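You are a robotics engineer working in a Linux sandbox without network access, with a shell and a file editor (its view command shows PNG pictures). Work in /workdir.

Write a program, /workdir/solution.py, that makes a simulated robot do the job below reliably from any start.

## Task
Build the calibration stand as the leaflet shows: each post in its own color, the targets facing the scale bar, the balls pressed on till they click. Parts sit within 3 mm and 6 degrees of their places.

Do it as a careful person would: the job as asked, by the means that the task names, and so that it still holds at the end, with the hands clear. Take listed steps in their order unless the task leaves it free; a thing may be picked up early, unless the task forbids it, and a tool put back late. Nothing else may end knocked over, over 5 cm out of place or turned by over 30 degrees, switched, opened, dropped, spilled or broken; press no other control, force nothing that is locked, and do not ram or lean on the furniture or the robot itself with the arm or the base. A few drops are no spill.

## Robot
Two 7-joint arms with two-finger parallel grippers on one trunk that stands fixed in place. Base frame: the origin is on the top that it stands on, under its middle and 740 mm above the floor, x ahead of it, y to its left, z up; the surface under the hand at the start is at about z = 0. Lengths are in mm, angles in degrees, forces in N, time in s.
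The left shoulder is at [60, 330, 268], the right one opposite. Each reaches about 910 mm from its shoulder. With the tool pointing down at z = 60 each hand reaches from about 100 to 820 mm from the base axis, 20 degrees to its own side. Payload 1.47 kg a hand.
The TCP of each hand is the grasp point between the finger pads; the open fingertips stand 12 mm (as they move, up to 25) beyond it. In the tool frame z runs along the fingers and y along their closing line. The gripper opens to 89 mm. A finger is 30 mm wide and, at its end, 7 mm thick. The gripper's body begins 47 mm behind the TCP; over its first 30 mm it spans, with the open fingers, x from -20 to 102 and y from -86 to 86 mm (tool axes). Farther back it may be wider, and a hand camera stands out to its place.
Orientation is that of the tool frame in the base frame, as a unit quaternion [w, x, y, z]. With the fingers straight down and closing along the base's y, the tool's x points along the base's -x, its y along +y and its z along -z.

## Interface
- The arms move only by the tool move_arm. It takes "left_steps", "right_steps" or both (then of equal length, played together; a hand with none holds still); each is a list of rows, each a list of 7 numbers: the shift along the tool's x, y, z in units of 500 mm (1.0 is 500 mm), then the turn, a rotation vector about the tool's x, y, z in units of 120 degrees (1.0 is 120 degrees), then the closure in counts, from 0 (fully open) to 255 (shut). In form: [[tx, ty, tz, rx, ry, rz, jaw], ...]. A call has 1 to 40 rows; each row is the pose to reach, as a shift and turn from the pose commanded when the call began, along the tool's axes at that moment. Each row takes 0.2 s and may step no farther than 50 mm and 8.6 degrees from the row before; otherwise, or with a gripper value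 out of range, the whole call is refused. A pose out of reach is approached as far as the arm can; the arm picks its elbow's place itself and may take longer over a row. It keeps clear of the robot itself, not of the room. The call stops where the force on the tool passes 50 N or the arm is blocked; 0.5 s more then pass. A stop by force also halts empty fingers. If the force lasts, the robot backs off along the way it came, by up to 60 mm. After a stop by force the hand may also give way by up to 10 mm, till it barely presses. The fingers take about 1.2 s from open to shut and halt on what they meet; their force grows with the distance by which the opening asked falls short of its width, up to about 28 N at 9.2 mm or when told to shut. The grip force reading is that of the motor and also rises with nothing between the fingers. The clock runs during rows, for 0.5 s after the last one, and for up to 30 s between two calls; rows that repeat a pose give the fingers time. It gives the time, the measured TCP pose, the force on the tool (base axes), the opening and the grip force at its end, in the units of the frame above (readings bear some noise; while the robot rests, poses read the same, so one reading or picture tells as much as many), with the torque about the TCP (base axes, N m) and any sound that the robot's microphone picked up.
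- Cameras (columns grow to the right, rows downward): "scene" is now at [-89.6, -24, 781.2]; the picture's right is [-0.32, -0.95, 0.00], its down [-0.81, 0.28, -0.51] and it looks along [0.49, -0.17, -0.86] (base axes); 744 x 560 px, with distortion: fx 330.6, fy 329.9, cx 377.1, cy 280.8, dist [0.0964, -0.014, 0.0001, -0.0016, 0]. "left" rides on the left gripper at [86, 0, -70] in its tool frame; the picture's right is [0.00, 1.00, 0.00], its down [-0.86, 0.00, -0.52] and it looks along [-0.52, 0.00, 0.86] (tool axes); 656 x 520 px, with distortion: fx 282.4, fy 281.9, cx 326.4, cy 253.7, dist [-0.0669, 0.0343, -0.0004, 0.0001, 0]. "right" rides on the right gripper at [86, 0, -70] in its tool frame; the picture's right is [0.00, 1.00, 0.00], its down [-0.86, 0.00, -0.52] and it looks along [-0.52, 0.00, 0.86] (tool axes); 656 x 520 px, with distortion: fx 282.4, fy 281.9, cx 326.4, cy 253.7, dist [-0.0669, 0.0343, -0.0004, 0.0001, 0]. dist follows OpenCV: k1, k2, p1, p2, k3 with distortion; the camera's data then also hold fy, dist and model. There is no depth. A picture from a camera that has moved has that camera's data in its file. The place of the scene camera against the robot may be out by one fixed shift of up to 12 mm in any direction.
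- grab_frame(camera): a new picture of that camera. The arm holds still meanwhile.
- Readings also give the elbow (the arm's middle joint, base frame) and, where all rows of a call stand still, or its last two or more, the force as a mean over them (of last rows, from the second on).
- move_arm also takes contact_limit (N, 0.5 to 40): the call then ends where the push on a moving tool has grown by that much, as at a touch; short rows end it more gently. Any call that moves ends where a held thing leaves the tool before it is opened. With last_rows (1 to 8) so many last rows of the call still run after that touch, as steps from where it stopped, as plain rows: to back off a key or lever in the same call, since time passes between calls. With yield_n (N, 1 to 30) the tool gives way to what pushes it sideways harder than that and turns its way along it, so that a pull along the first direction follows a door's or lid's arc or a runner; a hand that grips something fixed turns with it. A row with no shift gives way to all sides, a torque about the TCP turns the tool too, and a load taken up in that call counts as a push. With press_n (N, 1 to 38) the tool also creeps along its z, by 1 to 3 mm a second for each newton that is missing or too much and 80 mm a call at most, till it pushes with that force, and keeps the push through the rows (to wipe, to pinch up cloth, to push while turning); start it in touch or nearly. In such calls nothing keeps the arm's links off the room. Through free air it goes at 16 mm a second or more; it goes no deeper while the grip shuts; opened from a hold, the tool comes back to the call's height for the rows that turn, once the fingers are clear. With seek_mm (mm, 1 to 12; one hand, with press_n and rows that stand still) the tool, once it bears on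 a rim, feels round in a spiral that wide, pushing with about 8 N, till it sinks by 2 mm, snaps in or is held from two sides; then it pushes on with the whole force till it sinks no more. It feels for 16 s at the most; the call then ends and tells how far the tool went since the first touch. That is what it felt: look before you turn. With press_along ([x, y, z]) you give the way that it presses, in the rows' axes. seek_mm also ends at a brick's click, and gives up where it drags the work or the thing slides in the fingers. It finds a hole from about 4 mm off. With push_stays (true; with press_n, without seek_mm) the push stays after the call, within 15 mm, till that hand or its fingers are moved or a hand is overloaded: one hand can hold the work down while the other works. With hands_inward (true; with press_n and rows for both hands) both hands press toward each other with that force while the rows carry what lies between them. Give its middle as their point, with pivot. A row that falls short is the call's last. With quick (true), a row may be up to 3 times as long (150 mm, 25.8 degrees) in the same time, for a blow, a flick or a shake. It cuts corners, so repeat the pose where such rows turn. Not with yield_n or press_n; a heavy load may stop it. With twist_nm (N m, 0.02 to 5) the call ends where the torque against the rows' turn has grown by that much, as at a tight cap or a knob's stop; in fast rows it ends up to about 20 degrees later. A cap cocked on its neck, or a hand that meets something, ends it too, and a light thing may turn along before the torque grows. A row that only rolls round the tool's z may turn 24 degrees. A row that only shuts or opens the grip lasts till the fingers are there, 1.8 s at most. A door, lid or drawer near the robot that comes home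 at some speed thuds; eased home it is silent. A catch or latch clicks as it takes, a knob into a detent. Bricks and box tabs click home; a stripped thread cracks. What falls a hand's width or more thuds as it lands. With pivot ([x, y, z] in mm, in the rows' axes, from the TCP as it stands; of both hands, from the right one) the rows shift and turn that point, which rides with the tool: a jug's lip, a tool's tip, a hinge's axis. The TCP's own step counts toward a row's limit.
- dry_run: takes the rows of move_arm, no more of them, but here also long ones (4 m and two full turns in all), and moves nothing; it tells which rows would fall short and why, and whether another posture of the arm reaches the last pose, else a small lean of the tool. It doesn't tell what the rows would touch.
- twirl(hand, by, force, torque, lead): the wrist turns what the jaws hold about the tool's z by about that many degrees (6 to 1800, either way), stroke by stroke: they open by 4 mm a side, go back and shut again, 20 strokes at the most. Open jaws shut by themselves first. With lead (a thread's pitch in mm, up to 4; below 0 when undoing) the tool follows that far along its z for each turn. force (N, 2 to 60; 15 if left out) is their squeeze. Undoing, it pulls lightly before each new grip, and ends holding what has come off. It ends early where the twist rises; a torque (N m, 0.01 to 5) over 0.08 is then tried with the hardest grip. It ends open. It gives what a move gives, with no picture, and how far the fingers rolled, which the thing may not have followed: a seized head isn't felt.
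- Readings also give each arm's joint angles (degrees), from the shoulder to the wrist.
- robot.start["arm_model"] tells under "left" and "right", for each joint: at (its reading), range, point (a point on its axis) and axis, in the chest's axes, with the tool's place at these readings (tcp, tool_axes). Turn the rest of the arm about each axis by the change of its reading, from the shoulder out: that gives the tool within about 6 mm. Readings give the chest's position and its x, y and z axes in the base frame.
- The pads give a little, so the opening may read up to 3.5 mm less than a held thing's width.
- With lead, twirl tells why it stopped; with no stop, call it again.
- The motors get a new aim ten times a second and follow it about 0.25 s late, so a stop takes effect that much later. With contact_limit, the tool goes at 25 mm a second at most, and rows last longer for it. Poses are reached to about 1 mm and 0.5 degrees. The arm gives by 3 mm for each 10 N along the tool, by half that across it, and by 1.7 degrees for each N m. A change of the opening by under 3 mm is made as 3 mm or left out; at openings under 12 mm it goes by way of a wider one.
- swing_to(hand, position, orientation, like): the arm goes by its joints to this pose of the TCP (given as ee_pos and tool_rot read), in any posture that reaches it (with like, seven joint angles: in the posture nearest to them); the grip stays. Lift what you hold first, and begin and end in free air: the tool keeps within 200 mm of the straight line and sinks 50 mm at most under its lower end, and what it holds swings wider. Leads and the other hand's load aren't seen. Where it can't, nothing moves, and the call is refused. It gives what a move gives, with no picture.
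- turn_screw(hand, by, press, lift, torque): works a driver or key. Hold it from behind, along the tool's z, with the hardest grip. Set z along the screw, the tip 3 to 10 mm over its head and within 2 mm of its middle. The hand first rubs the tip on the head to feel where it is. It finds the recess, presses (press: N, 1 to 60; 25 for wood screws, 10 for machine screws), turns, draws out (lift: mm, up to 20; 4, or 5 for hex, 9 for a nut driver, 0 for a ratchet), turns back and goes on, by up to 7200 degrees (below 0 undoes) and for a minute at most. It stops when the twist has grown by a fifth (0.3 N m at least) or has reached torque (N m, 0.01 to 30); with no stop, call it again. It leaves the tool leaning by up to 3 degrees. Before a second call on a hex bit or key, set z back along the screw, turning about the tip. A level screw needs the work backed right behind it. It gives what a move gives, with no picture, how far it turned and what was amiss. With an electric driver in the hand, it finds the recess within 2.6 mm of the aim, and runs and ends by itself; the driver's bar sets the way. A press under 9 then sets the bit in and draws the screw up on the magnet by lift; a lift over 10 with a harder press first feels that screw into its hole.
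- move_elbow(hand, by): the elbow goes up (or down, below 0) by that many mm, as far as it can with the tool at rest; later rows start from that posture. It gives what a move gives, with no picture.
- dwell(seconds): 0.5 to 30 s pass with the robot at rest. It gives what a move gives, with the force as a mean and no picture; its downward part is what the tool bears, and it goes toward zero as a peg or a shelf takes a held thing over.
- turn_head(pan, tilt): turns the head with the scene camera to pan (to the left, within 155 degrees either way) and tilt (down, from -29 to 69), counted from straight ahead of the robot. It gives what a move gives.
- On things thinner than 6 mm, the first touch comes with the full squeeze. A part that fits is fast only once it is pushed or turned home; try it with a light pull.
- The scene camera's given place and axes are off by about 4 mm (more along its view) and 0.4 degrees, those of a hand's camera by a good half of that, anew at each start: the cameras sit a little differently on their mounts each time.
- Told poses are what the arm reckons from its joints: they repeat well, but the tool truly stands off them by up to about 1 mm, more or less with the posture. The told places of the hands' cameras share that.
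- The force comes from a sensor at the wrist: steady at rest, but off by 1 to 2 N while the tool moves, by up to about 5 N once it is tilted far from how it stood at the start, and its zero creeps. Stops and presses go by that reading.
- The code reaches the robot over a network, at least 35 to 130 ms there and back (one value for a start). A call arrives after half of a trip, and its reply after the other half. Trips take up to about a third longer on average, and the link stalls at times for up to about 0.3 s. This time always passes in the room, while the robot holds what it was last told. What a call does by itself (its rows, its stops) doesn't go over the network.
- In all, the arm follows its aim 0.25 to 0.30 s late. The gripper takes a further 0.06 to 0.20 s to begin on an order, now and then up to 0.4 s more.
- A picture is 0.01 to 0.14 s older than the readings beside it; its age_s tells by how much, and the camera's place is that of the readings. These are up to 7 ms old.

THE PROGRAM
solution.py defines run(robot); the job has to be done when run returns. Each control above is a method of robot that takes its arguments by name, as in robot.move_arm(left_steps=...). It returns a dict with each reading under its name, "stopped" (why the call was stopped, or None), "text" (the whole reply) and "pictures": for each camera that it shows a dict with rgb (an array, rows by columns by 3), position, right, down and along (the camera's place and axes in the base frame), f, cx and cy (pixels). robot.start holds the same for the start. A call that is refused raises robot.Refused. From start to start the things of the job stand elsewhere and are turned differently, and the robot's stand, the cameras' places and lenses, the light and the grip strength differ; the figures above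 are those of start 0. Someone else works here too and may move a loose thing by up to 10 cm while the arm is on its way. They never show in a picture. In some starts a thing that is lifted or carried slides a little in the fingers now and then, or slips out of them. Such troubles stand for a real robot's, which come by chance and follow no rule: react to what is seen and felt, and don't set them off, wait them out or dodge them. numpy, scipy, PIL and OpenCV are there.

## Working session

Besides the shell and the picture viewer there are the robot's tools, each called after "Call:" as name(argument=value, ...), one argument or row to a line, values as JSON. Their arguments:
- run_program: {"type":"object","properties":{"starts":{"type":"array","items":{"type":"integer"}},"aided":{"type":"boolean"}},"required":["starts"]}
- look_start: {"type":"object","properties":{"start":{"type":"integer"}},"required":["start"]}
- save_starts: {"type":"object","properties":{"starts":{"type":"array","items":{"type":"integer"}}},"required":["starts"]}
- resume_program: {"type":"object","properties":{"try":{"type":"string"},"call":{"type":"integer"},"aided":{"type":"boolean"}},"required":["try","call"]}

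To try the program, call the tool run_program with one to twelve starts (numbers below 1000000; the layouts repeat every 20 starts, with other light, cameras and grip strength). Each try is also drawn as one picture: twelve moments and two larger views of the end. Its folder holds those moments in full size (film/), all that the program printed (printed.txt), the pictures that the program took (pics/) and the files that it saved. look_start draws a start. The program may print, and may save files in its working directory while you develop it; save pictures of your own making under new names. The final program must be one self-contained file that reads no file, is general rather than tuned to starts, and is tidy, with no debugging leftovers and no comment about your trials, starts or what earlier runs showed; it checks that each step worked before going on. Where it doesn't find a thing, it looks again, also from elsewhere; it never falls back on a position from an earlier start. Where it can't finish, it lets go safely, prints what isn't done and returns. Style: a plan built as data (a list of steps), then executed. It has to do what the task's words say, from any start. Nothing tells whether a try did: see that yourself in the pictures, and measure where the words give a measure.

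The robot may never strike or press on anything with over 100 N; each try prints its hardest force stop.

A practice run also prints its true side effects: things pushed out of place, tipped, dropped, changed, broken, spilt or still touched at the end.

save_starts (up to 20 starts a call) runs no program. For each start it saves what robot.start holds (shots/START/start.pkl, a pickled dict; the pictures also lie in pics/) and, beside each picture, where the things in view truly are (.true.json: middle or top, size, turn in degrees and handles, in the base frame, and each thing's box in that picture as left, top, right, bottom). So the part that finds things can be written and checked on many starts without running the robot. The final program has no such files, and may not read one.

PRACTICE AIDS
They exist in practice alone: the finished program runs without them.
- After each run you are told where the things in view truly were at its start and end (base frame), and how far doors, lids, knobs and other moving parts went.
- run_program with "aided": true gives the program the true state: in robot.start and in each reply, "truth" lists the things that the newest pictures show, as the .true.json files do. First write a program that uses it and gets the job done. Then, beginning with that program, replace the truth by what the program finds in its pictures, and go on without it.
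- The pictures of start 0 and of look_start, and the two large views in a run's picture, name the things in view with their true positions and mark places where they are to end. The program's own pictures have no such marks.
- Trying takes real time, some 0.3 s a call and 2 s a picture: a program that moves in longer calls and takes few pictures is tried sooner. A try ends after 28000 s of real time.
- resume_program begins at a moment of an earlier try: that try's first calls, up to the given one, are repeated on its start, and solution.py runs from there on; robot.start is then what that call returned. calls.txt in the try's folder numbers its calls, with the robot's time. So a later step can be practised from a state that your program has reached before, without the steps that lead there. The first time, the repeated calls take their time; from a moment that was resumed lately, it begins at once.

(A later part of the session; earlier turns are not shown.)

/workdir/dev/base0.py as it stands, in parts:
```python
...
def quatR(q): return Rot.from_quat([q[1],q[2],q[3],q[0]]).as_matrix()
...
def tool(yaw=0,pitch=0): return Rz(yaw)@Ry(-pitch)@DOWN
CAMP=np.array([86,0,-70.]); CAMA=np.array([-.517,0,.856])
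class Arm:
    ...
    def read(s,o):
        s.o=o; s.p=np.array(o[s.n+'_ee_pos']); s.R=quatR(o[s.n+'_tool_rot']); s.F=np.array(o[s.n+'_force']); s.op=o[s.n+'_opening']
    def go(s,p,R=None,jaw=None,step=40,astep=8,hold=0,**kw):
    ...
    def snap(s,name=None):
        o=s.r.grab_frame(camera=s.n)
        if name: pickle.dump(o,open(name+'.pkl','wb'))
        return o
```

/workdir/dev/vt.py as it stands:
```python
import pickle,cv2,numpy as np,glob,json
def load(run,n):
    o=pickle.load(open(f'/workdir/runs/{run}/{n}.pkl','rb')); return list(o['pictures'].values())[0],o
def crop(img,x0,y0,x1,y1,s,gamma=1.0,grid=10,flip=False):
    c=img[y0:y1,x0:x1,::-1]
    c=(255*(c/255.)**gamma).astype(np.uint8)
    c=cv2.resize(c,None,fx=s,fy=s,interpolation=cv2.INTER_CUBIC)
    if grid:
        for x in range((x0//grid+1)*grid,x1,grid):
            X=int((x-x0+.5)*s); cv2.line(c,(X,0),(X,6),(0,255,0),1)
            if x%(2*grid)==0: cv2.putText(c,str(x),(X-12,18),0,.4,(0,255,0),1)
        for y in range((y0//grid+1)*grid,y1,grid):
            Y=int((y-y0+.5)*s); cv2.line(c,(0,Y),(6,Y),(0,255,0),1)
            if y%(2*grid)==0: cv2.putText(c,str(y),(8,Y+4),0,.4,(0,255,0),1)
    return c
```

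View /workdir/v/b.png

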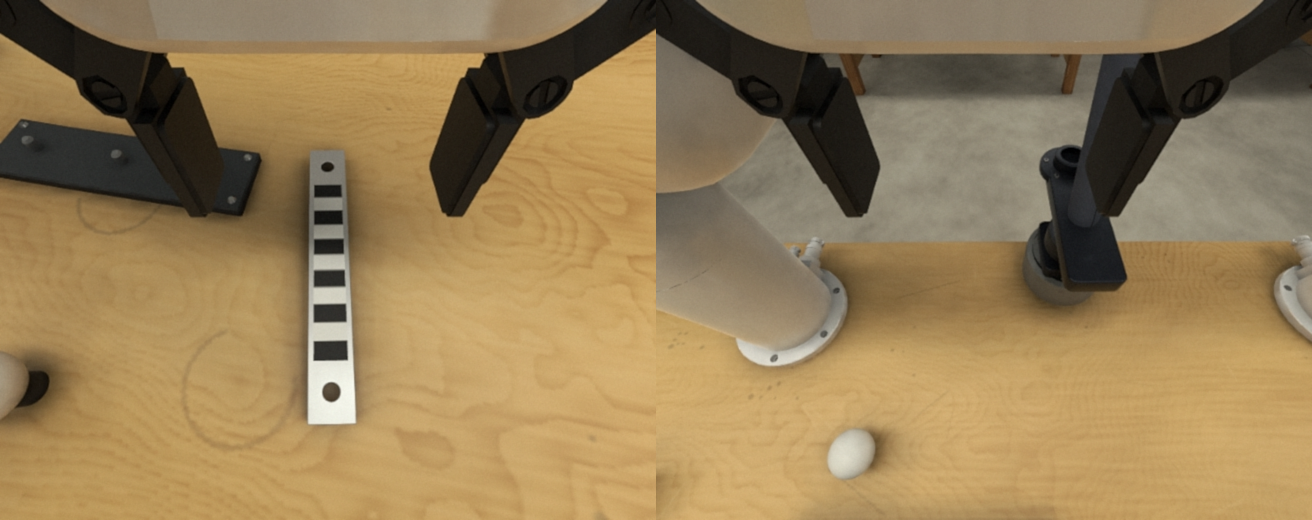

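View /workdir/runs/003_start0/film.png

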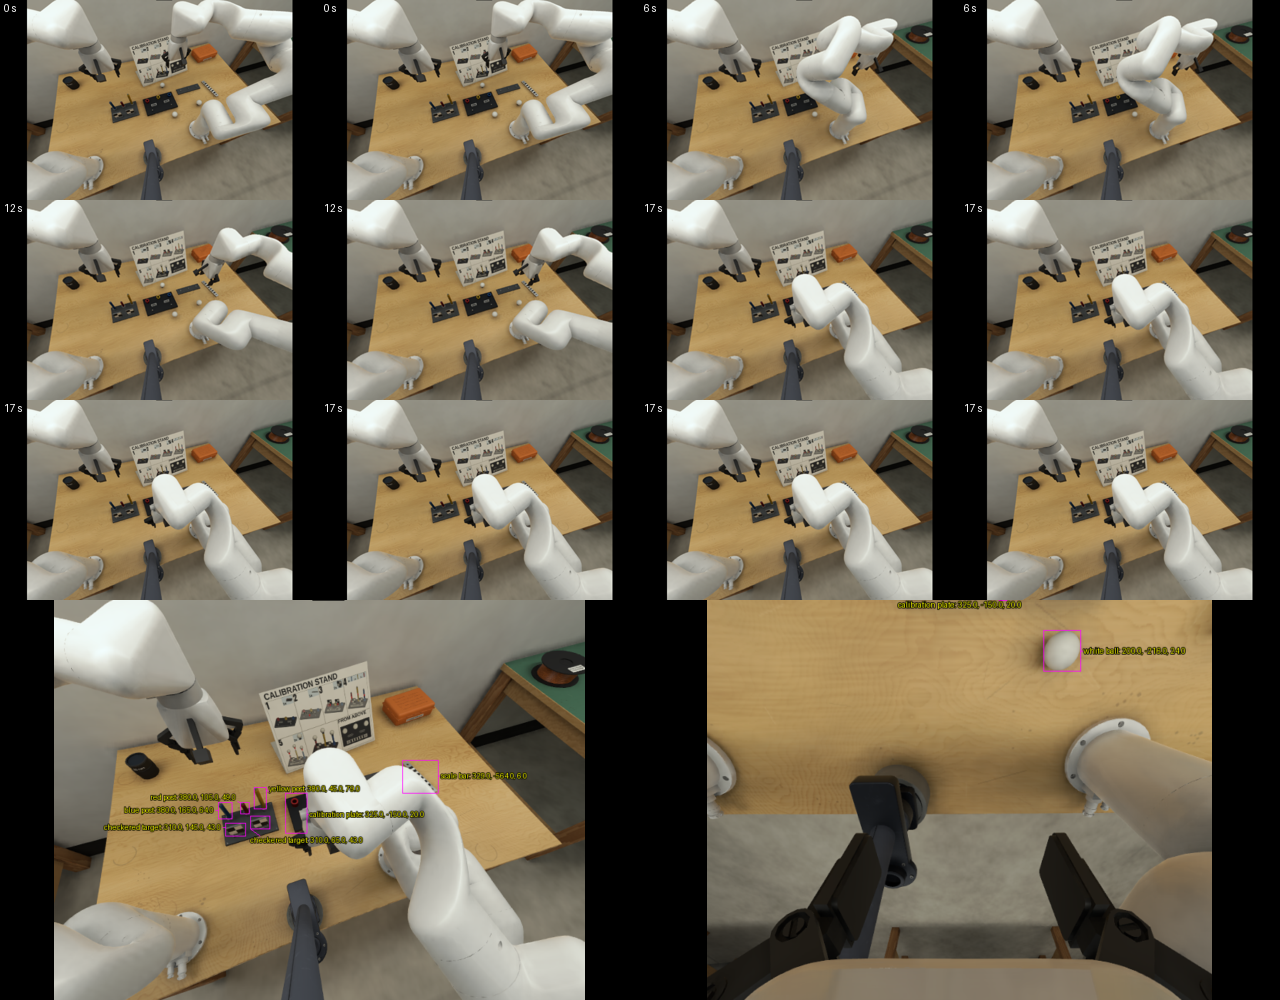

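```bash
cd /workdir; head -13 runs/003_start0/printed.txt | grep -E "^(bar90 r|bar-90 r|target near r)" | cut -c1-330
cat > dev/cam0.py <<'EOF'
import numpy as np,cv2
from scipy.spatial.transform import Rotation as Rot
class Cam:
    def __init__(s,p,fix=None):
        s.img=p['rgb']; s.o=np.array(p['position'],float)
        M=np.array([p['right'],p['down'],p['along']],float).T
        U,_,V=np.linalg.svd(M); s.R=U@V
        if fix is not None:
            s.o=s.o+s.R@fix[:3]; s.R=s.R@Rot.from_rotvec(np.radians(fix[3:6])).as_matrix()
        s.K=np.array([[p['f'],0,p['cx']],[0,p['fy'],p['cy']],[0,0,1.]]); s.d=np.array(p['dist'],float)
    def px(s,P):
        Q=(np.asarray(P,float).reshape(-1,3)-s.o)@s.R
        return cv2.projectPoints(Q,np.zeros(3),np.zeros(3),s.K,s.d)[0].reshape(-1,2)
    def ray(s,uv):
        n=cv2.undistortPoints(np.asarray(uv,float).reshape(-1,1,2),s.K,s.d).reshape(-1,2)
        r=np.c_[n,np.ones(len(n))]@s.R.T; return r/np.linalg.norm(r,axis=1)[:,None]
    def on(s,uv,z):
        r=s.ray(uv); return s.o+r*((z-s.o[2])/r[:,2])[:,None]
    def rect(s,o,ex,ey,w,h,res):
        a,b=np.meshgrid((np.arange(int(w/res))+.5)*res-w/2,(np.arange(int(h/res))+.5)*res-h/2)
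        P=np.array(o)+a[...,None]*np.array(ex)+b[...,None]*np.array(ey)
        uv=s.px(P).reshape(*a.shape,2).astype(np.float32)
        return cv2.remap(s.img,uv[...,0],uv[...,1],cv2.INTER_CUBIC)
EOF
python3 -c "
import sys; sys.path.insert(0,'dev')
from vt import *; from cam0 import *
np.set_printoptions(precision=1,suppress=True)
c1=Cam(load('002_start0','plate1')[0]); c0=Cam(load('002_start0','plate0')[0])
def z(u,v,x0=180,y0=190): return np.array([655-((u+.5)/4-.5+x0),519-((v+.5)/4-.5+y0)])
for n,pts,h in [('yellow',[(592,82)],40),('slotL',[(176,256),(419,255),(152,323),(410,323)],30),('slotR',[(768,255),(1013,255),(779,322),(1034,322)],30),('slotfoot',[(177,386),(416,385)],14),('pins',[(58,475),(1127,472)],32)]:
  print(n,c1.on([z(*p) for p in pts],h)-[325,-150,0])
a=crop(c0.img[::-1,::-1],140,180,510,380,3.4,.6,0); cv2.imwrite('v/a.png',a)
"
```

```text
bar90 right [172, -332, 8] -> {'stopped': None, 'text': 'right hand would fall short: row 1 (row 1: joint 2, 7 at its end (1 is at the shoulder); short by 126.0 mm and 32.0 degrees; no clear posture reaches the last pose from here)', 'right hand would fall short': 'row 1 (row 1: joint 2, 7 at its end (1 is at the shoulder); shor
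bar-90 right [172, -332, 8] -> {'stopped': None, 'text': 'right hand would fall short: row 1 (row 1: joint 2, 4 at its end (1 is at the shoulder); short by 76.0 mm and 18.0 degrees; no clear posture reaches the last pose from here)', 'right hand would fall short': 'row 1 (row 1: joint 2, 4 at its end (1 is at the shoulder); shor
target near right [210, 395, 65] -> {'stopped': None, 'text': 'right hand would fall short: row 1 (row 1: the arm would meet the other arm; short by 407.0 mm and 0.0 degrees; no clear posture reaches the last pose from here)', 'right hand would fall short': 'row 1 (row 1: the arm would meet the other arm; short by 407.0 mm and 0
yellow [[38.2  1.  40. ]]
slotL [[  2.2  69.6  30. ]
 [  2.3  29.3  30. ]
 [-13.5  69.1  30. ]
 [-13.6  28.9  30. ]]
slotR [[  2.1 -27.9  30. ]
 [  2.1 -68.4  30. ]
 [-13.5 -27.8  30. ]
 [-13.6 -67.5  30. ]]
slotfoot [[-12.2  69.7  14. ]
 [-12.   30.   14. ]]
pins [[-44.5  72.6  32. ]
 [-44.3 -71.   32. ]]
```

View /workdir/v/a.png

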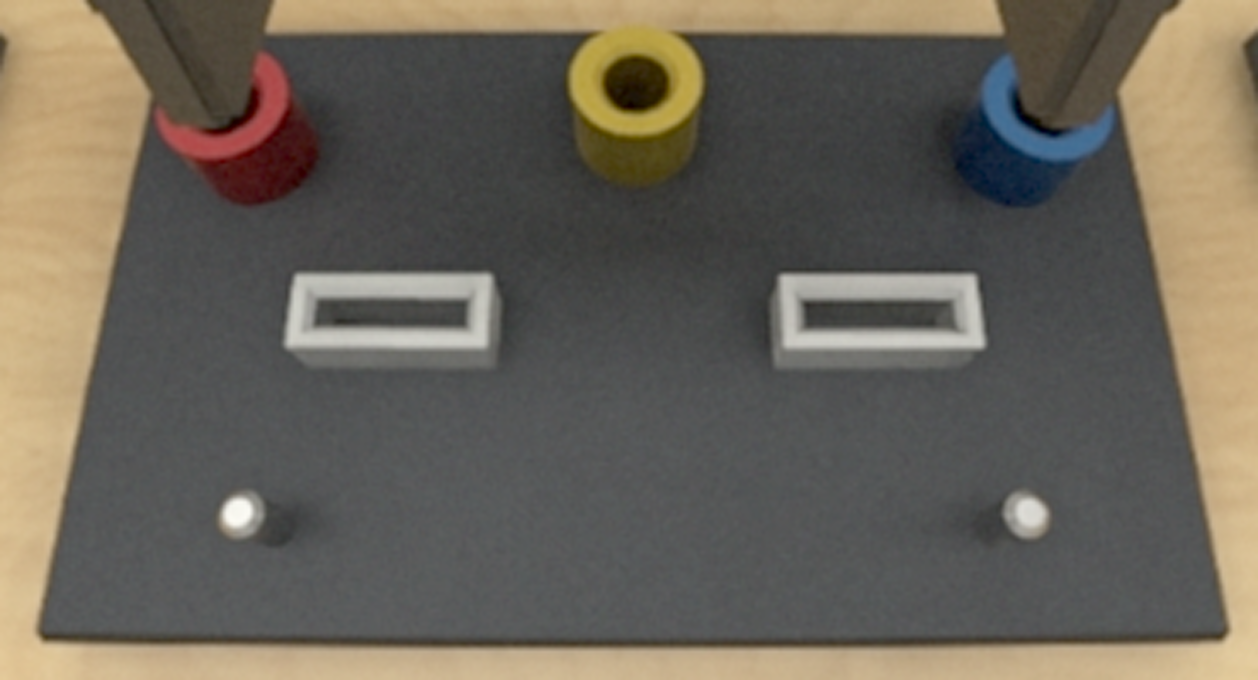

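```bash
cd /workdir; cat > dev/kin1.py <<'EOF'
def unit(v):
    v = np.asarray(v, float)
    return v / np.linalg.norm(v, axis=-1, keepdims=True)

def spin(axis, deg):
    return Rot.from_rotvec(np.multiply.outer(np.radians(deg), unit(axis))).as_matrix()

def wrap(deg):
    return (np.asarray(deg) + 180.0) % 360.0 - 180.0
X,Y,Z=np.eye(3)
class Chain:
    def __init__(self, model, chest):
        turn, shift = np.eye(3), np.zeros(3)
        points, axes = [], []
        for point, axis, at in zip(np.array(model['point']), model['axis'], model['at']):
            points.append(turn @ point + shift + chest)
            axes.append(np.round(turn @ axis))
            back = spin(axis, -at)
            shift, turn = shift + turn @ (point - back @ point), turn @ back
        self.points, self.axes = np.array(points), np.array(axes)
        self.tcp = turn @ model['tcp'] + shift + chest
        self.tool = np.round(turn @ np.array(model['tool_axes']).T)
        self.low, self.high = np.array(model['range']).T
        self.shoulder = self.points[1]

    def frames(self, q):
        q = np.atleast_2d(q)
        turn, shift, out = np.eye(3)[None], np.zeros((1, 3)), []
        for i, (point, axis) in enumerate(zip(self.points, self.axes)):
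            step = spin(axis, q[:, i])
            shift = shift + np.einsum('nij,nj->ni', turn, point - step @ point)
            turn = turn @ step
            out.append((turn, shift))
        return out

    def pose(self, q):
        turn, shift = self.frames(q)[-1]
        return turn @ self.tcp + shift, turn @ self.tool

    def solve(self, p, R, step=3.0):
        P, A = self.points, self.axes
        q7 = np.arange(self.low[6] + 1, self.high[6], step)
        hand = R @ self.tool.T
        link6 = hand @ spin(A[6], -q7)
        reach = p + hand @ (P[6] - self.tcp) + link6 @ (P[5] - P[6]) - self.shoulder
        upper, fore = P[3] - P[1], P[5] - P[3]
        lu, lf = np.linalg.norm(upper), np.linalg.norm(fore)
        bend = ((reach ** 2).sum(1) - lu ** 2 - lf ** 2) / (2 * lu * lf)
        ok = np.abs(bend) < 1
        if not ok.any():
            return np.zeros((0, 7))
        q7, link6, reach = q7[ok], link6[ok], reach[ok]
        q4 = np.degrees(np.arccos(bend[ok]) + np.arctan2(upper[0], upper[2]) - np.arctan2(fore[0], fore[2]))
        elbow = spin(Y, q4)
        u0, u = unit(upper + elbow @ fore), unit(reach)
        v0 = np.cross(Y, u0)
        along, across = (elbow[:, :, 2] * u0).sum(1), (elbow[:, :, 2] * v0).sum(1)
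        pin = link6[:, :, 1]
        pin_u = (pin * u).sum(1)
        e1 = pin - pin_u[:, None] * u
        size = np.linalg.norm(e1, axis=1)
        e1 = e1 / size[:, None]
        c = -along * pin_u / (across * size)
        out = []
        for side in (1, -1):
            v = c[:, None] * e1 + side * np.sqrt(np.clip(1 - c * c, 0, 1))[:, None] * np.cross(u, e1)
            link3 = np.stack([u, v, np.cross(u, v)], 2) @ np.stack([u0, v0, np.cross(u0, v0)], 1)
            wrist = (link3 @ elbow).transpose(0, 2, 1) @ link6
            q5 = np.arctan2(-wrist[:, 0, 1], wrist[:, 1, 1]) * A[4, 2]
            q6 = np.arctan2(-wrist[:, 2, 0], wrist[:, 2, 2])
            for s in (1, -1):
                q1 = np.arctan2(s * link3[:, 1, 2], s * link3[:, 0, 2]) * A[0, 2]
                q2 = s * np.arccos(np.clip(link3[:, 2, 2], -1, 1))
                q3 = np.arctan2(s * link3[:, 2, 1], -s * link3[:, 2, 0]) * A[2, 2]
                q = np.stack([*np.degrees([q1, q2, q3]), q4, *np.degrees([q5, q6]), q7], 1)
                out.append(q[np.abs(c) < 1])
        q = np.vstack(out)
        return q[((q > self.low) & (q < self.high)).all(1)]
EOF
cat dev/base0.py dev/kin1.py - > /tmp/t.py <<'EOF'
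import time
np.set_printoptions(precision=1,suppress=True,linewidth=150)
st=pickle.load(open('/workdir/shots/0/start.pkl','rb'))
for h in ('left','right'):
    c=Chain(st['arm_model'][h],np.array(st['chest position']))
    p=np.array(st[h+'_ee_pos']);R=quatR(st[h+'_tool_rot'])
    t=time.time();q=c.solve(p,R);print(time.time()-t,len(q))
    P,RR=c.pose(q); print(np.abs(P-p).max(),np.abs(RR-R).max())
    i=np.argmin(np.abs(q-st[h+'_joint angles']).sum(1)); print(q[i],st[h+'_joint angles'])
    print(c.pose([73.9, -56.9, -60.3, 147.0, -72.1, 52.8, -131.9])[0],c.pose([-114.6, -49.0, 61.6, 138.6, 43.2, 75.1, 91.6])[0])
EOF
python3 /tmp/t.py
```

```text
0.0009107589721679688 129
0.09066449423102085 2.7961196642828374e-06
[  49.   -16.4  -11.   116.8   -3.2   79.3 -141. ] [43.1, -16.2, -6.0, 116.8, -1.7, 79.3, -142.3]
[[490.  284.7 237.6]] [[329.1 564.3 199.7]]
0.0006020069122314453 164
0.11036990201176877 2.169023399752404e-07
[  81.1  -47.5  -54.3  129.1  -37.    84.7 -138. ] [82.8, -49.1, -54.8, 128.9, -38.2, 85.9, -136.8]
[[ 490.1 -284.3  237.6]] [[ 329.1 -563.9  199.7]]
```

```bash
cd /workdir; cat > dev/exp1.py <<'EOF'
def dry(a,p,R):
    d=a.cR.T@(np.array(p)-a.cp); w=Rot.from_matrix(a.cR.T@R).as_rotvec(degrees=True)
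    return a.r.dry_run(**{a.n+'_steps':[[float(v) for v in [*(d/500),*(w/120),a.jaw]]]})['text']
def swing(a,p,R):
    qs=a.ch.solve(np.array(p,float),R)
    if not len(qs): print('no ik',p); return False
    now=np.array(a.o[a.n+'_joint angles'])
    m=np.minimum(qs-a.ch.low,a.ch.high-qs).min(1)
    el=a.ch.frames(qs)[2]; el=el[0]@a.ch.points[3]+el[1]
    cost=np.abs(qs-now).sum(1)*.15+3*np.maximum(0,25-m)-.4*el[:,2]
    like=qs[np.argmin(cost)]
    q=Rot.from_matrix(R).as_quat()
    try:
        o=a.r.swing_to(hand=a.n,position=[float(v) for v in p],orientation=[float(v) for v in (q[3],q[0],q[1],q[2])],like=[float(v) for v in like])
        a.read(o); a.cp=np.array(p,float); a.cR=R
        print('swing',a.n,o['time'],p,a.p,like.round(),o[a.n+'_joint angles'],o['stopped']); return True
    except a.r.Refused as e: print('swing refused',e); return False
def to(a,p,R):
    t=dry(a,p,R)
    if 'every' in t: a.go(p,R); return True
    print(t[:300])
    a.go([a.cp[0],a.cp[1],max(a.cp[2],330)])
    if swing(a,[p[0],p[1],max(330,p[2])],R):
        t=dry(a,p,R)
        if 'every' in t: a.go(p,R); return True
        print('still',t[:300])
    return False
def view(a,at,dist,yaw,pitch,name):
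    R=tool(yaw,pitch); p=np.array(at,float)-dist*(R@CAMA)-R@CAMP
    if to(a,p,R): a.snap(name)
EOF
cat dev/base0.py dev/kin1.py dev/exp1.py - > solution.py <<'EOF'
def run(robot):
    L=Arm(robot,'left'); R=Arm(robot,'right')
    for a in (L,R): a.ch=Chain(robot.start['arm_model'][a.n],np.array(robot.start['chest position']))
    to(L,[330,520,330],tool(-30))
    P=[325,0,20]
    for k,(d,y,p) in enumerate([(230,0,-25),(210,0,10),(230,-50,0),(230,-90,-10),(230,-135,0),(230,180,-10),(230,130,0),(230,90,5),(230,45,5)]):
        view(R,P,d,y,p,'pr%d'%k)
    R.go([330,-100,300])
    to(R,[380,-330,300],tool(-30))
    K=[345,255,50]
    for k,(d,y,p) in enumerate([(250,0,-25),(240,0,15),(260,-50,0),(270,-90,-10),(280,180,0),(270,90,5)]):
        view(L,K,d,y,p,'kl%d'%k)
    to(L,[330,200,300],tool(0))
    for k,(d,y,p) in enumerate([(230,0,-25),(210,0,10),(230,50,0),(250,-60,-20)]):
        view(L,P,d,y,p,'pl%d'%k)
    to(L,[330,250,330],tool(0))
    to(R,[330,-130,260],tool(0))
    view(L,[330,-130,350],330,-90,50,'g0')
    R.go(R.cp,jaw=255,hold=6); L.snap('g1')
    R.go(R.cp,tool(-90)); L.snap('g2')
    for k,j in enumerate((200,140,80,0)):
        R.go(R.cp,jaw=j,hold=4); L.snap('g%d'%(3+k)); R.snap('f%d'%k)
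    pickle.dump((R.p,R.R),open('gp.pkl','wb'))
EOF
```

```text
(no output)
```

Call:
run_program(
  starts=[6],
)

```text
start 6: the program ran to its end; ended at 80 s after 90 calls; force stops 0; side effects: none; picture: runs/004_start6/film.png
truly, at the start (base frame, mm): blue post middle [380.0, 315.0, 64.0], turned -90.0 degrees; red post middle [380.0, 255.0, 49.0], turned -90.0 degrees; yellow post middle [380.0, 195.0, 79.0], turned -90.0 degrees; checkered target middle [310.0, 295.0, 43.0], turned -90.0 degrees; checkered target middle [310.0, 215.0, 43.0], turned -90.0 degrees; scale bar middle [418.0, -392.0, 6.0], turned -94.0 degrees; white ball middle [451.0, -155.0, 24.0], turned 115.0 degrees; white ball middle [470.0, 24.0, 24.0], turned -82.0 degrees; white ball middle [283.0, -218.0, 24.0], turned 161.0 degrees; leaflet middle [637.0, -17.0, 133.0], turned -83.0 degrees; calibration plate middle [325.0, 0.0, 20.0], turned -90.0 degrees
truly, at the end (base frame, mm): blue post middle [380.0, 315.0, 64.0], turned -90.0 degrees; red post middle [380.0, 255.0, 49.0], turned -90.0 degrees; yellow post middle [380.0, 195.0, 79.0], turned -90.0 degrees; checkered target middle [310.0, 215.0, 43.0], turned -90.0 degrees; scale bar middle [418.0, -392.0, 6.0], turned -94.0 degrees; white ball middle [451.0, -155.0, 24.0], turned 115.0 degrees; white ball middle [470.0, 24.0, 24.0], turned -82.0 degrees; white ball middle [283.0, -218.0, 24.0], turned 161.0 degrees; calibration plate middle [325.0, 0.0, 20.0], turned -90.0 degrees; leaflet middle [637.0, -17.0, 133.0], turned -83.0 degrees
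[ 52. -30. -31. 124. -15.  83.  27.] [48.8, -28.9, -27.9, 123.7, -13.4, 82.4, 25.7] None
left t 41.5 to [403.8 255.  219.7] at [403.5 255.  219.5] F [0.2 0.2 0. ] op 88.9 stop None J [48.1, -26.7, -32.0, 140.0, -15.6, 64.0, 26.0] []
left t 44.7 to [345.  187.6 205.8] at [345.4 187.5 206.1] F [-0.2  0.1  0. ] op 88.9 stop None J [69.5, -32.7, -35.4, 144.3, -24.1, 68.6, -41.1] []
left t 48.0 to [330. 200. 300.] at [330.6 199.8 299.7] F [ 0.1  0.4 -0.5] op 88.9 stop None J [89.3, -53.8, -41.4, 134.0, -32.2, 91.5, -119.2] []
left t 50.2 to [348.8   0.  148.9] at [ 3.492e+02 -2.000e-01  1.486e+02] F [ 0.  -0.2 -0.1] op 88.9 stop None J [158.0, -35.9, -107.2, 112.3, -15.1, 73.8, -121.1] []
left t 52.1 to [283.7   0.  124.2] at [2.836e+02 2.000e-01 1.240e+02] F [-0.5  0.7  0.1] op 88.9 stop None J [121.9, -15.3, -62.6, 144.0, -33.9, 42.9, -95.2] []
left t 54.3 to [303.8 -25.2 146.9] at [303.7 -25.3 147.3] F [-0.2  0.3  0.2] op 88.9 stop None J [121.6, -2.9, -65.8, 132.5, -3.4, 48.6, -71.7] []
left t 58.2 to [329.3  -7.5 170.1] at [330.1  -7.1 170.8] F [-0.2  0.5  0.2] op 88.9 stop None J [3.6, 19.1, 54.4, 109.7, -16.0, 79.8, -175.2] []
left t 61.1 to [330. 250. 330.] at [329.5 250.2 330.2] F [0.  0.6 0.1] op 88.9 stop None J [-102.3, 54.7, 143.8, 131.6, -28.9, 96.2, -128.7] []
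right t 63.2 to [ 330. -130.  260.] at [ 330.  -129.2  259.8] F [0.  0.  0.4] op 88.9 stop None J [-51.3, -71.5, 53.9, 132.0, 51.4, 101.7, 166.6] []
left t 66.8 to [330.   87.2 421.8] at [330.6  87.4 421.3] F [-0.1  0.3  0.3] op 88.9 stop None J [-42.3, 107.2, 147.8, 132.7, -62.7, 92.8, -175.3] []
right t 70.1 to [ 330. -130.  260.] at [ 329.6 -129.8  259.8] F [ 0.  -0.1  0.3] op 0.0 stop None J [-51.3, -71.4, 53.9, 132.1, 51.4, 101.7, 166.6] []
right t 71.2 to [ 330. -130.  260.] at [ 330.1 -130.   259.7] F [ 0.  -0.2  0.4] op 0.0 stop None J [-51.4, -71.4, 54.0, 132.1, 51.4, 101.7, 174.3] []
right t 73.4 to [ 330. -130.  260.] at [ 330.1 -130.   259.6] F [-0.1 -0.2  0.4] op 18.7 stop None J [-51.4, -71.4, 54.0, 132.1, 51.4, 101.7, 174.2] []
right t 75.7 to [ 330. -130.  260.] at [ 330.1 -130.   259.6] F [-0.1 -0.2  0.5] op 40.0 stop None J [-51.4, -71.4, 54.0, 132.1, 51.4, 101.7, 174.2] []
right t 78.0 to [ 330. -130.  260.] at [ 330.1 -130.   259.6] F [-0.1 -0.1  0.3] op 60.7 stop None J [-51.4, -71.4, 54.0, 132.1, 51.4, 101.7, 174.2] []
right t 80.2 to [ 330. -130.  260.] at [ 330.1 -130.   259.5] F [-0.2 -0.2  0.5] op 88.9 stop None J [-51.4, -71.4, 54.0, 132.1, 51.4, 101.7, 174.2] []
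```

```bash
cd /workdir; head -24 runs/004_start6/printed.txt | sed -e 's/F \[.*op/op/' | cut -c1-260; python3 -c "
import sys; sys.path.insert(0,'dev')
from vt import *
g=lambda n: (255*(load('004_start6',n)[0]['rgb'][::-1,::-1,::-1]/255.)**.7).astype(np.uint8)
cv2.imwrite('v/b.png',np.vstack([np.hstack([g('g0'),g('g1')]),np.hstack([g('g3'),g('f0')])]))
"
```

```text
left t 2.5 to [330. 520. 330.] at [330.  520.2 330.3] op None J [83.9, -91.9, -36.1, 118.1, -59.2, 136.6, -175.3] []
right t 4.2 to [348.8   0.  148.9] at [348.6   0.6 149.1] op None J [34.9, 13.7, 6.3, 112.8, 15.3, 73.3, -145.7] []
right t 6.1 to [283.7   0.  124.2] at [283.6   0.4 124.4] op None J [43.3, -7.6, 15.9, 145.3, -10.9, 37.3, -112.5] []
right t 8.3 to [303.8  25.2 146.9] at [304.5  25.1 147.4] op None J [39.9, -1.1, 15.5, 132.3, 0.3, 48.9, -74.8] []
right t 10.4 to [325.   10.4 150.7] at [325.4  10.8 151.2] op None J [36.4, -6.0, 13.3, 139.3, 12.3, 39.5, -48.9] []
right t 12.4 to [348.3  23.3 146.9] at [348.8  23.1 146.1] op None J [35.0, 3.5, 15.9, 127.3, -1.4, 49.3, 7.2] []
right t 14.4 to [335.4  -0.  150.7] at [335.6   0.7 150.3] op None J [34.9, -5.5, 18.3, 138.4, -9.7, 41.1, 60.2] []
right t 16.7 to [346.2 -25.2 146.9] at [347.2 -25.1 146.8] op None J [30.2, -3.7, 16.4, 135.3, 1.3, 48.0, 95.8] []
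right t 18.8 to [325.  -43.8 143.5] at [325.5 -44.  143.9] op None J [28.0, -11.2, 17.6, 144.4, 10.3, 43.0, 128.3] []
right t 20.8 to [294.  -31.  143.5] at [294.7 -31.2 143.4] op None J [11.7, -17.6, 40.6, 147.2, 16.3, 42.3, 174.9] []
right t 22.6 to [ 330. -100.  300.] at [ 330.2 -100.8  299.6] op None J [9.4, -32.1, 24.2, 133.0, 14.7, 72.1, 161.7] []
right t 25.3 to [ 380. -330.  300.] at [ 379.8 -330.2  299.8] op None J [-66.7, -51.2, 44.6, 131.3, 33.3, 90.4, 175.4] []
left t 27.6 to [366.7 255.  198.8] at [366.4 254.8 198.6] op None J [110.3, -72.9, -70.8, 123.6, -42.8, 108.5, -117.0] []
left t 29.7 to [273.2 255.  171. ] at [272.7 254.7 171.2] op None J [81.0, -94.7, -43.0, 171.1, -58.6, 96.9, -107.2] []
left t 31.9 to [313.9 292.1 202.6] at [313.8 292.1 203. ] op None J [94.0, -94.7, -50.4, 150.2, -56.5, 112.6, -160.8] []
left t 34.0 to [345.  279.8 218. ] at [344.8 280.  218.4] op None J [137.6, -114.9, -37.5, 136.6, -65.6, 153.0, -175.2] []
left hand would fall short: row 1 (row 1: joint 2, 7 at its end (1 is at the shoulder); short by 63.0 mm and 89.0 degrees; another posture of the arm reaches the last pose)
left t 35.4 to [345.  279.8 330. ] at [344.6 280.  330.5] op None J [141.4, -94.6, -30.5, 119.4, -53.2, 151.8, -172.6] []
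swing left 40.1 [np.float64(403.76), np.float64(254.99999999999997), 330] [403.9 254.5 330. ] [ 52. -30. -31. 124. -15.  83.  27.] [48.8, -28.9, -27.9, 123.7, -13.4, 82.4, 25.7] None
left t 41.5 to [403.8 255.  219.7] at [403.5 255.  219.5] op None J [48.1, -26.7, -32.0, 140.0, -15.6, 64.0, 26.0] []
left t 44.7 to [345.  187.6 205.8] at [345.4 187.5 206.1] op None J [69.5, -32.7, -35.4, 144.3, -24.1, 68.6, -41.1] []
left t 48.0 to [330. 200. 300.] at [330.6 199.8 299.7] op None J [89.3, -53.8, -41.4, 134.0, -32.2, 91.5, -119.2] []
left t 50.2 to [348.8   0.  148.9] at [ 3.492e+02 -2.000e-01  1.486e+02] op None J [158.0, -35.9, -107.2, 112.3, -15.1, 73.8, -121.1] []
left t 52.1 to [283.7   0.  124.2] at [2.836e+02 2.000e-01 1.240e+02] op None J [121.9, -15.3, -62.6, 144.0, -33.9, 42.9, -95.2] []
```

View /workdir/v/b.png

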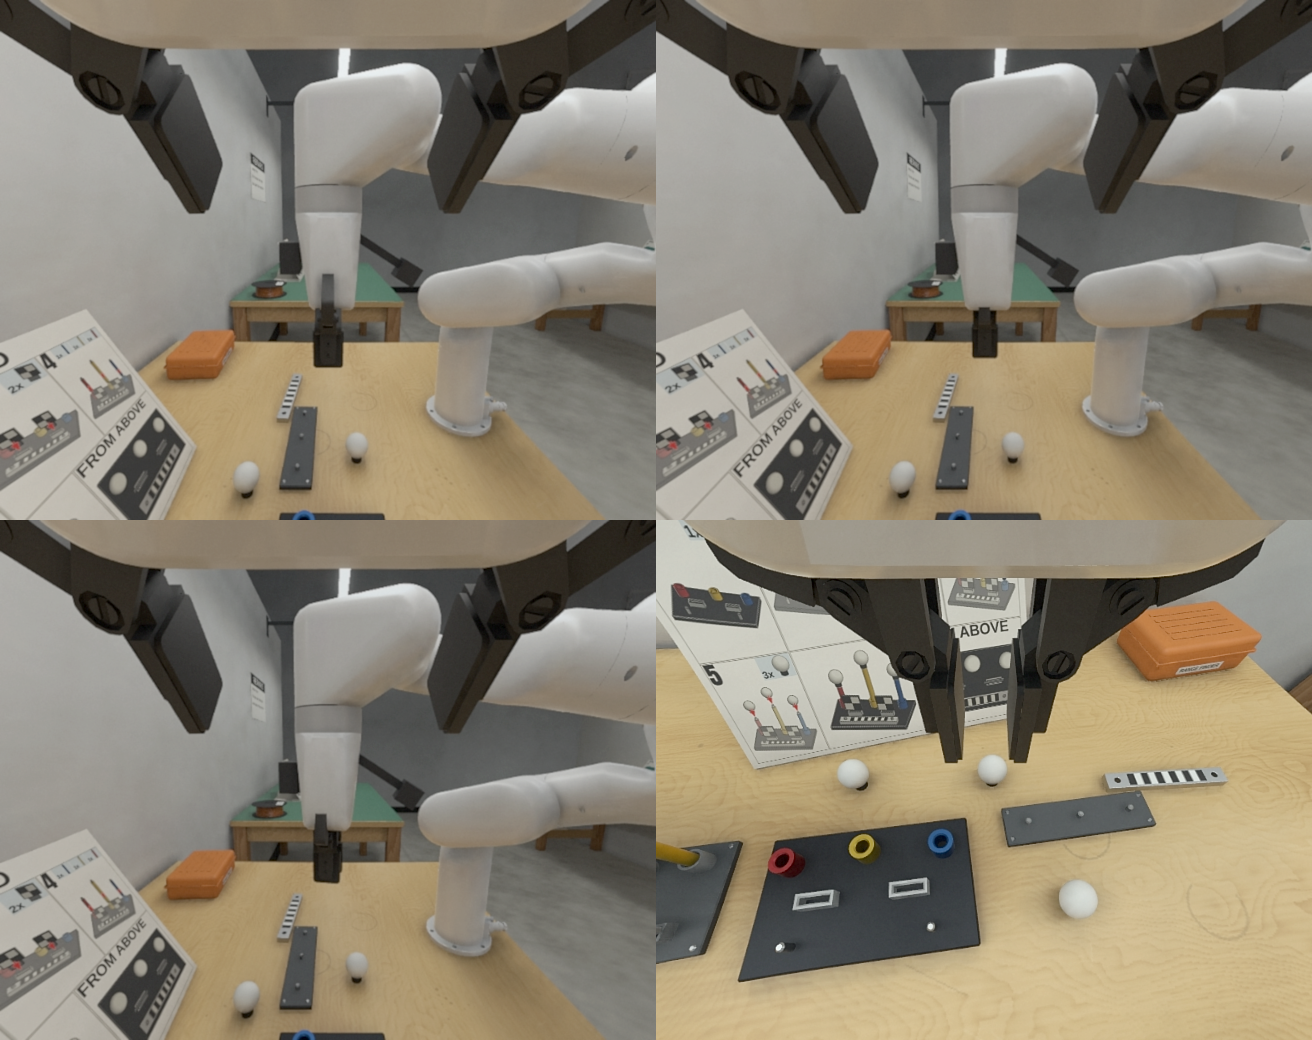

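```bash
cd /workdir; python3 -c "
import sys; sys.path.insert(0,'dev')
from vt import *; from cam0 import *
out=[]
for n in ('g0','g1'):
    c=Cam(load('004_start6',n)[0])
    im=c.rect([330,-130,260+130],[-1,0,0],[0,0,-1],280,360,.5)[:,:,::-1].copy()
    im=(255*(im/255.)**.7).astype(np.uint8)
    for x in range(-120,121,20):
        X=int((x+140)*2); cv2.line(im,(X,0),(X,720),(0,255,0) if x==0 else (0,160,0),1); cv2.putText(im,str(x),(X-10,12),0,.35,(0,0,255))
    for z in range(-40,301,20):
        Y=int((310-z)*2); cv2.line(im,(0,Y),(560,Y),(0,160,0),1); cv2.putText(im,str(z),(0,Y),0,.35,(0,0,255))
    out.append(im)
cv2.imwrite('v/b.png',np.hstack(out))
s=cv2.imread('shots/10/pics/000_scene.png'); a=cv2.resize(s[0:140,290:430],None,fx=4,fy=4,interpolation=cv2.INTER_CUBIC)
s=cv2.imread('shots/7/pics/000_scene.png'); b=cv2.resize(s[20:160,110:250],None,fx=4,fy=4,interpolation=cv2.INTER_CUBIC)
cv2.imwrite('v/a.png',np.hstack([a,b]))
"
```

```text
(no output)
```

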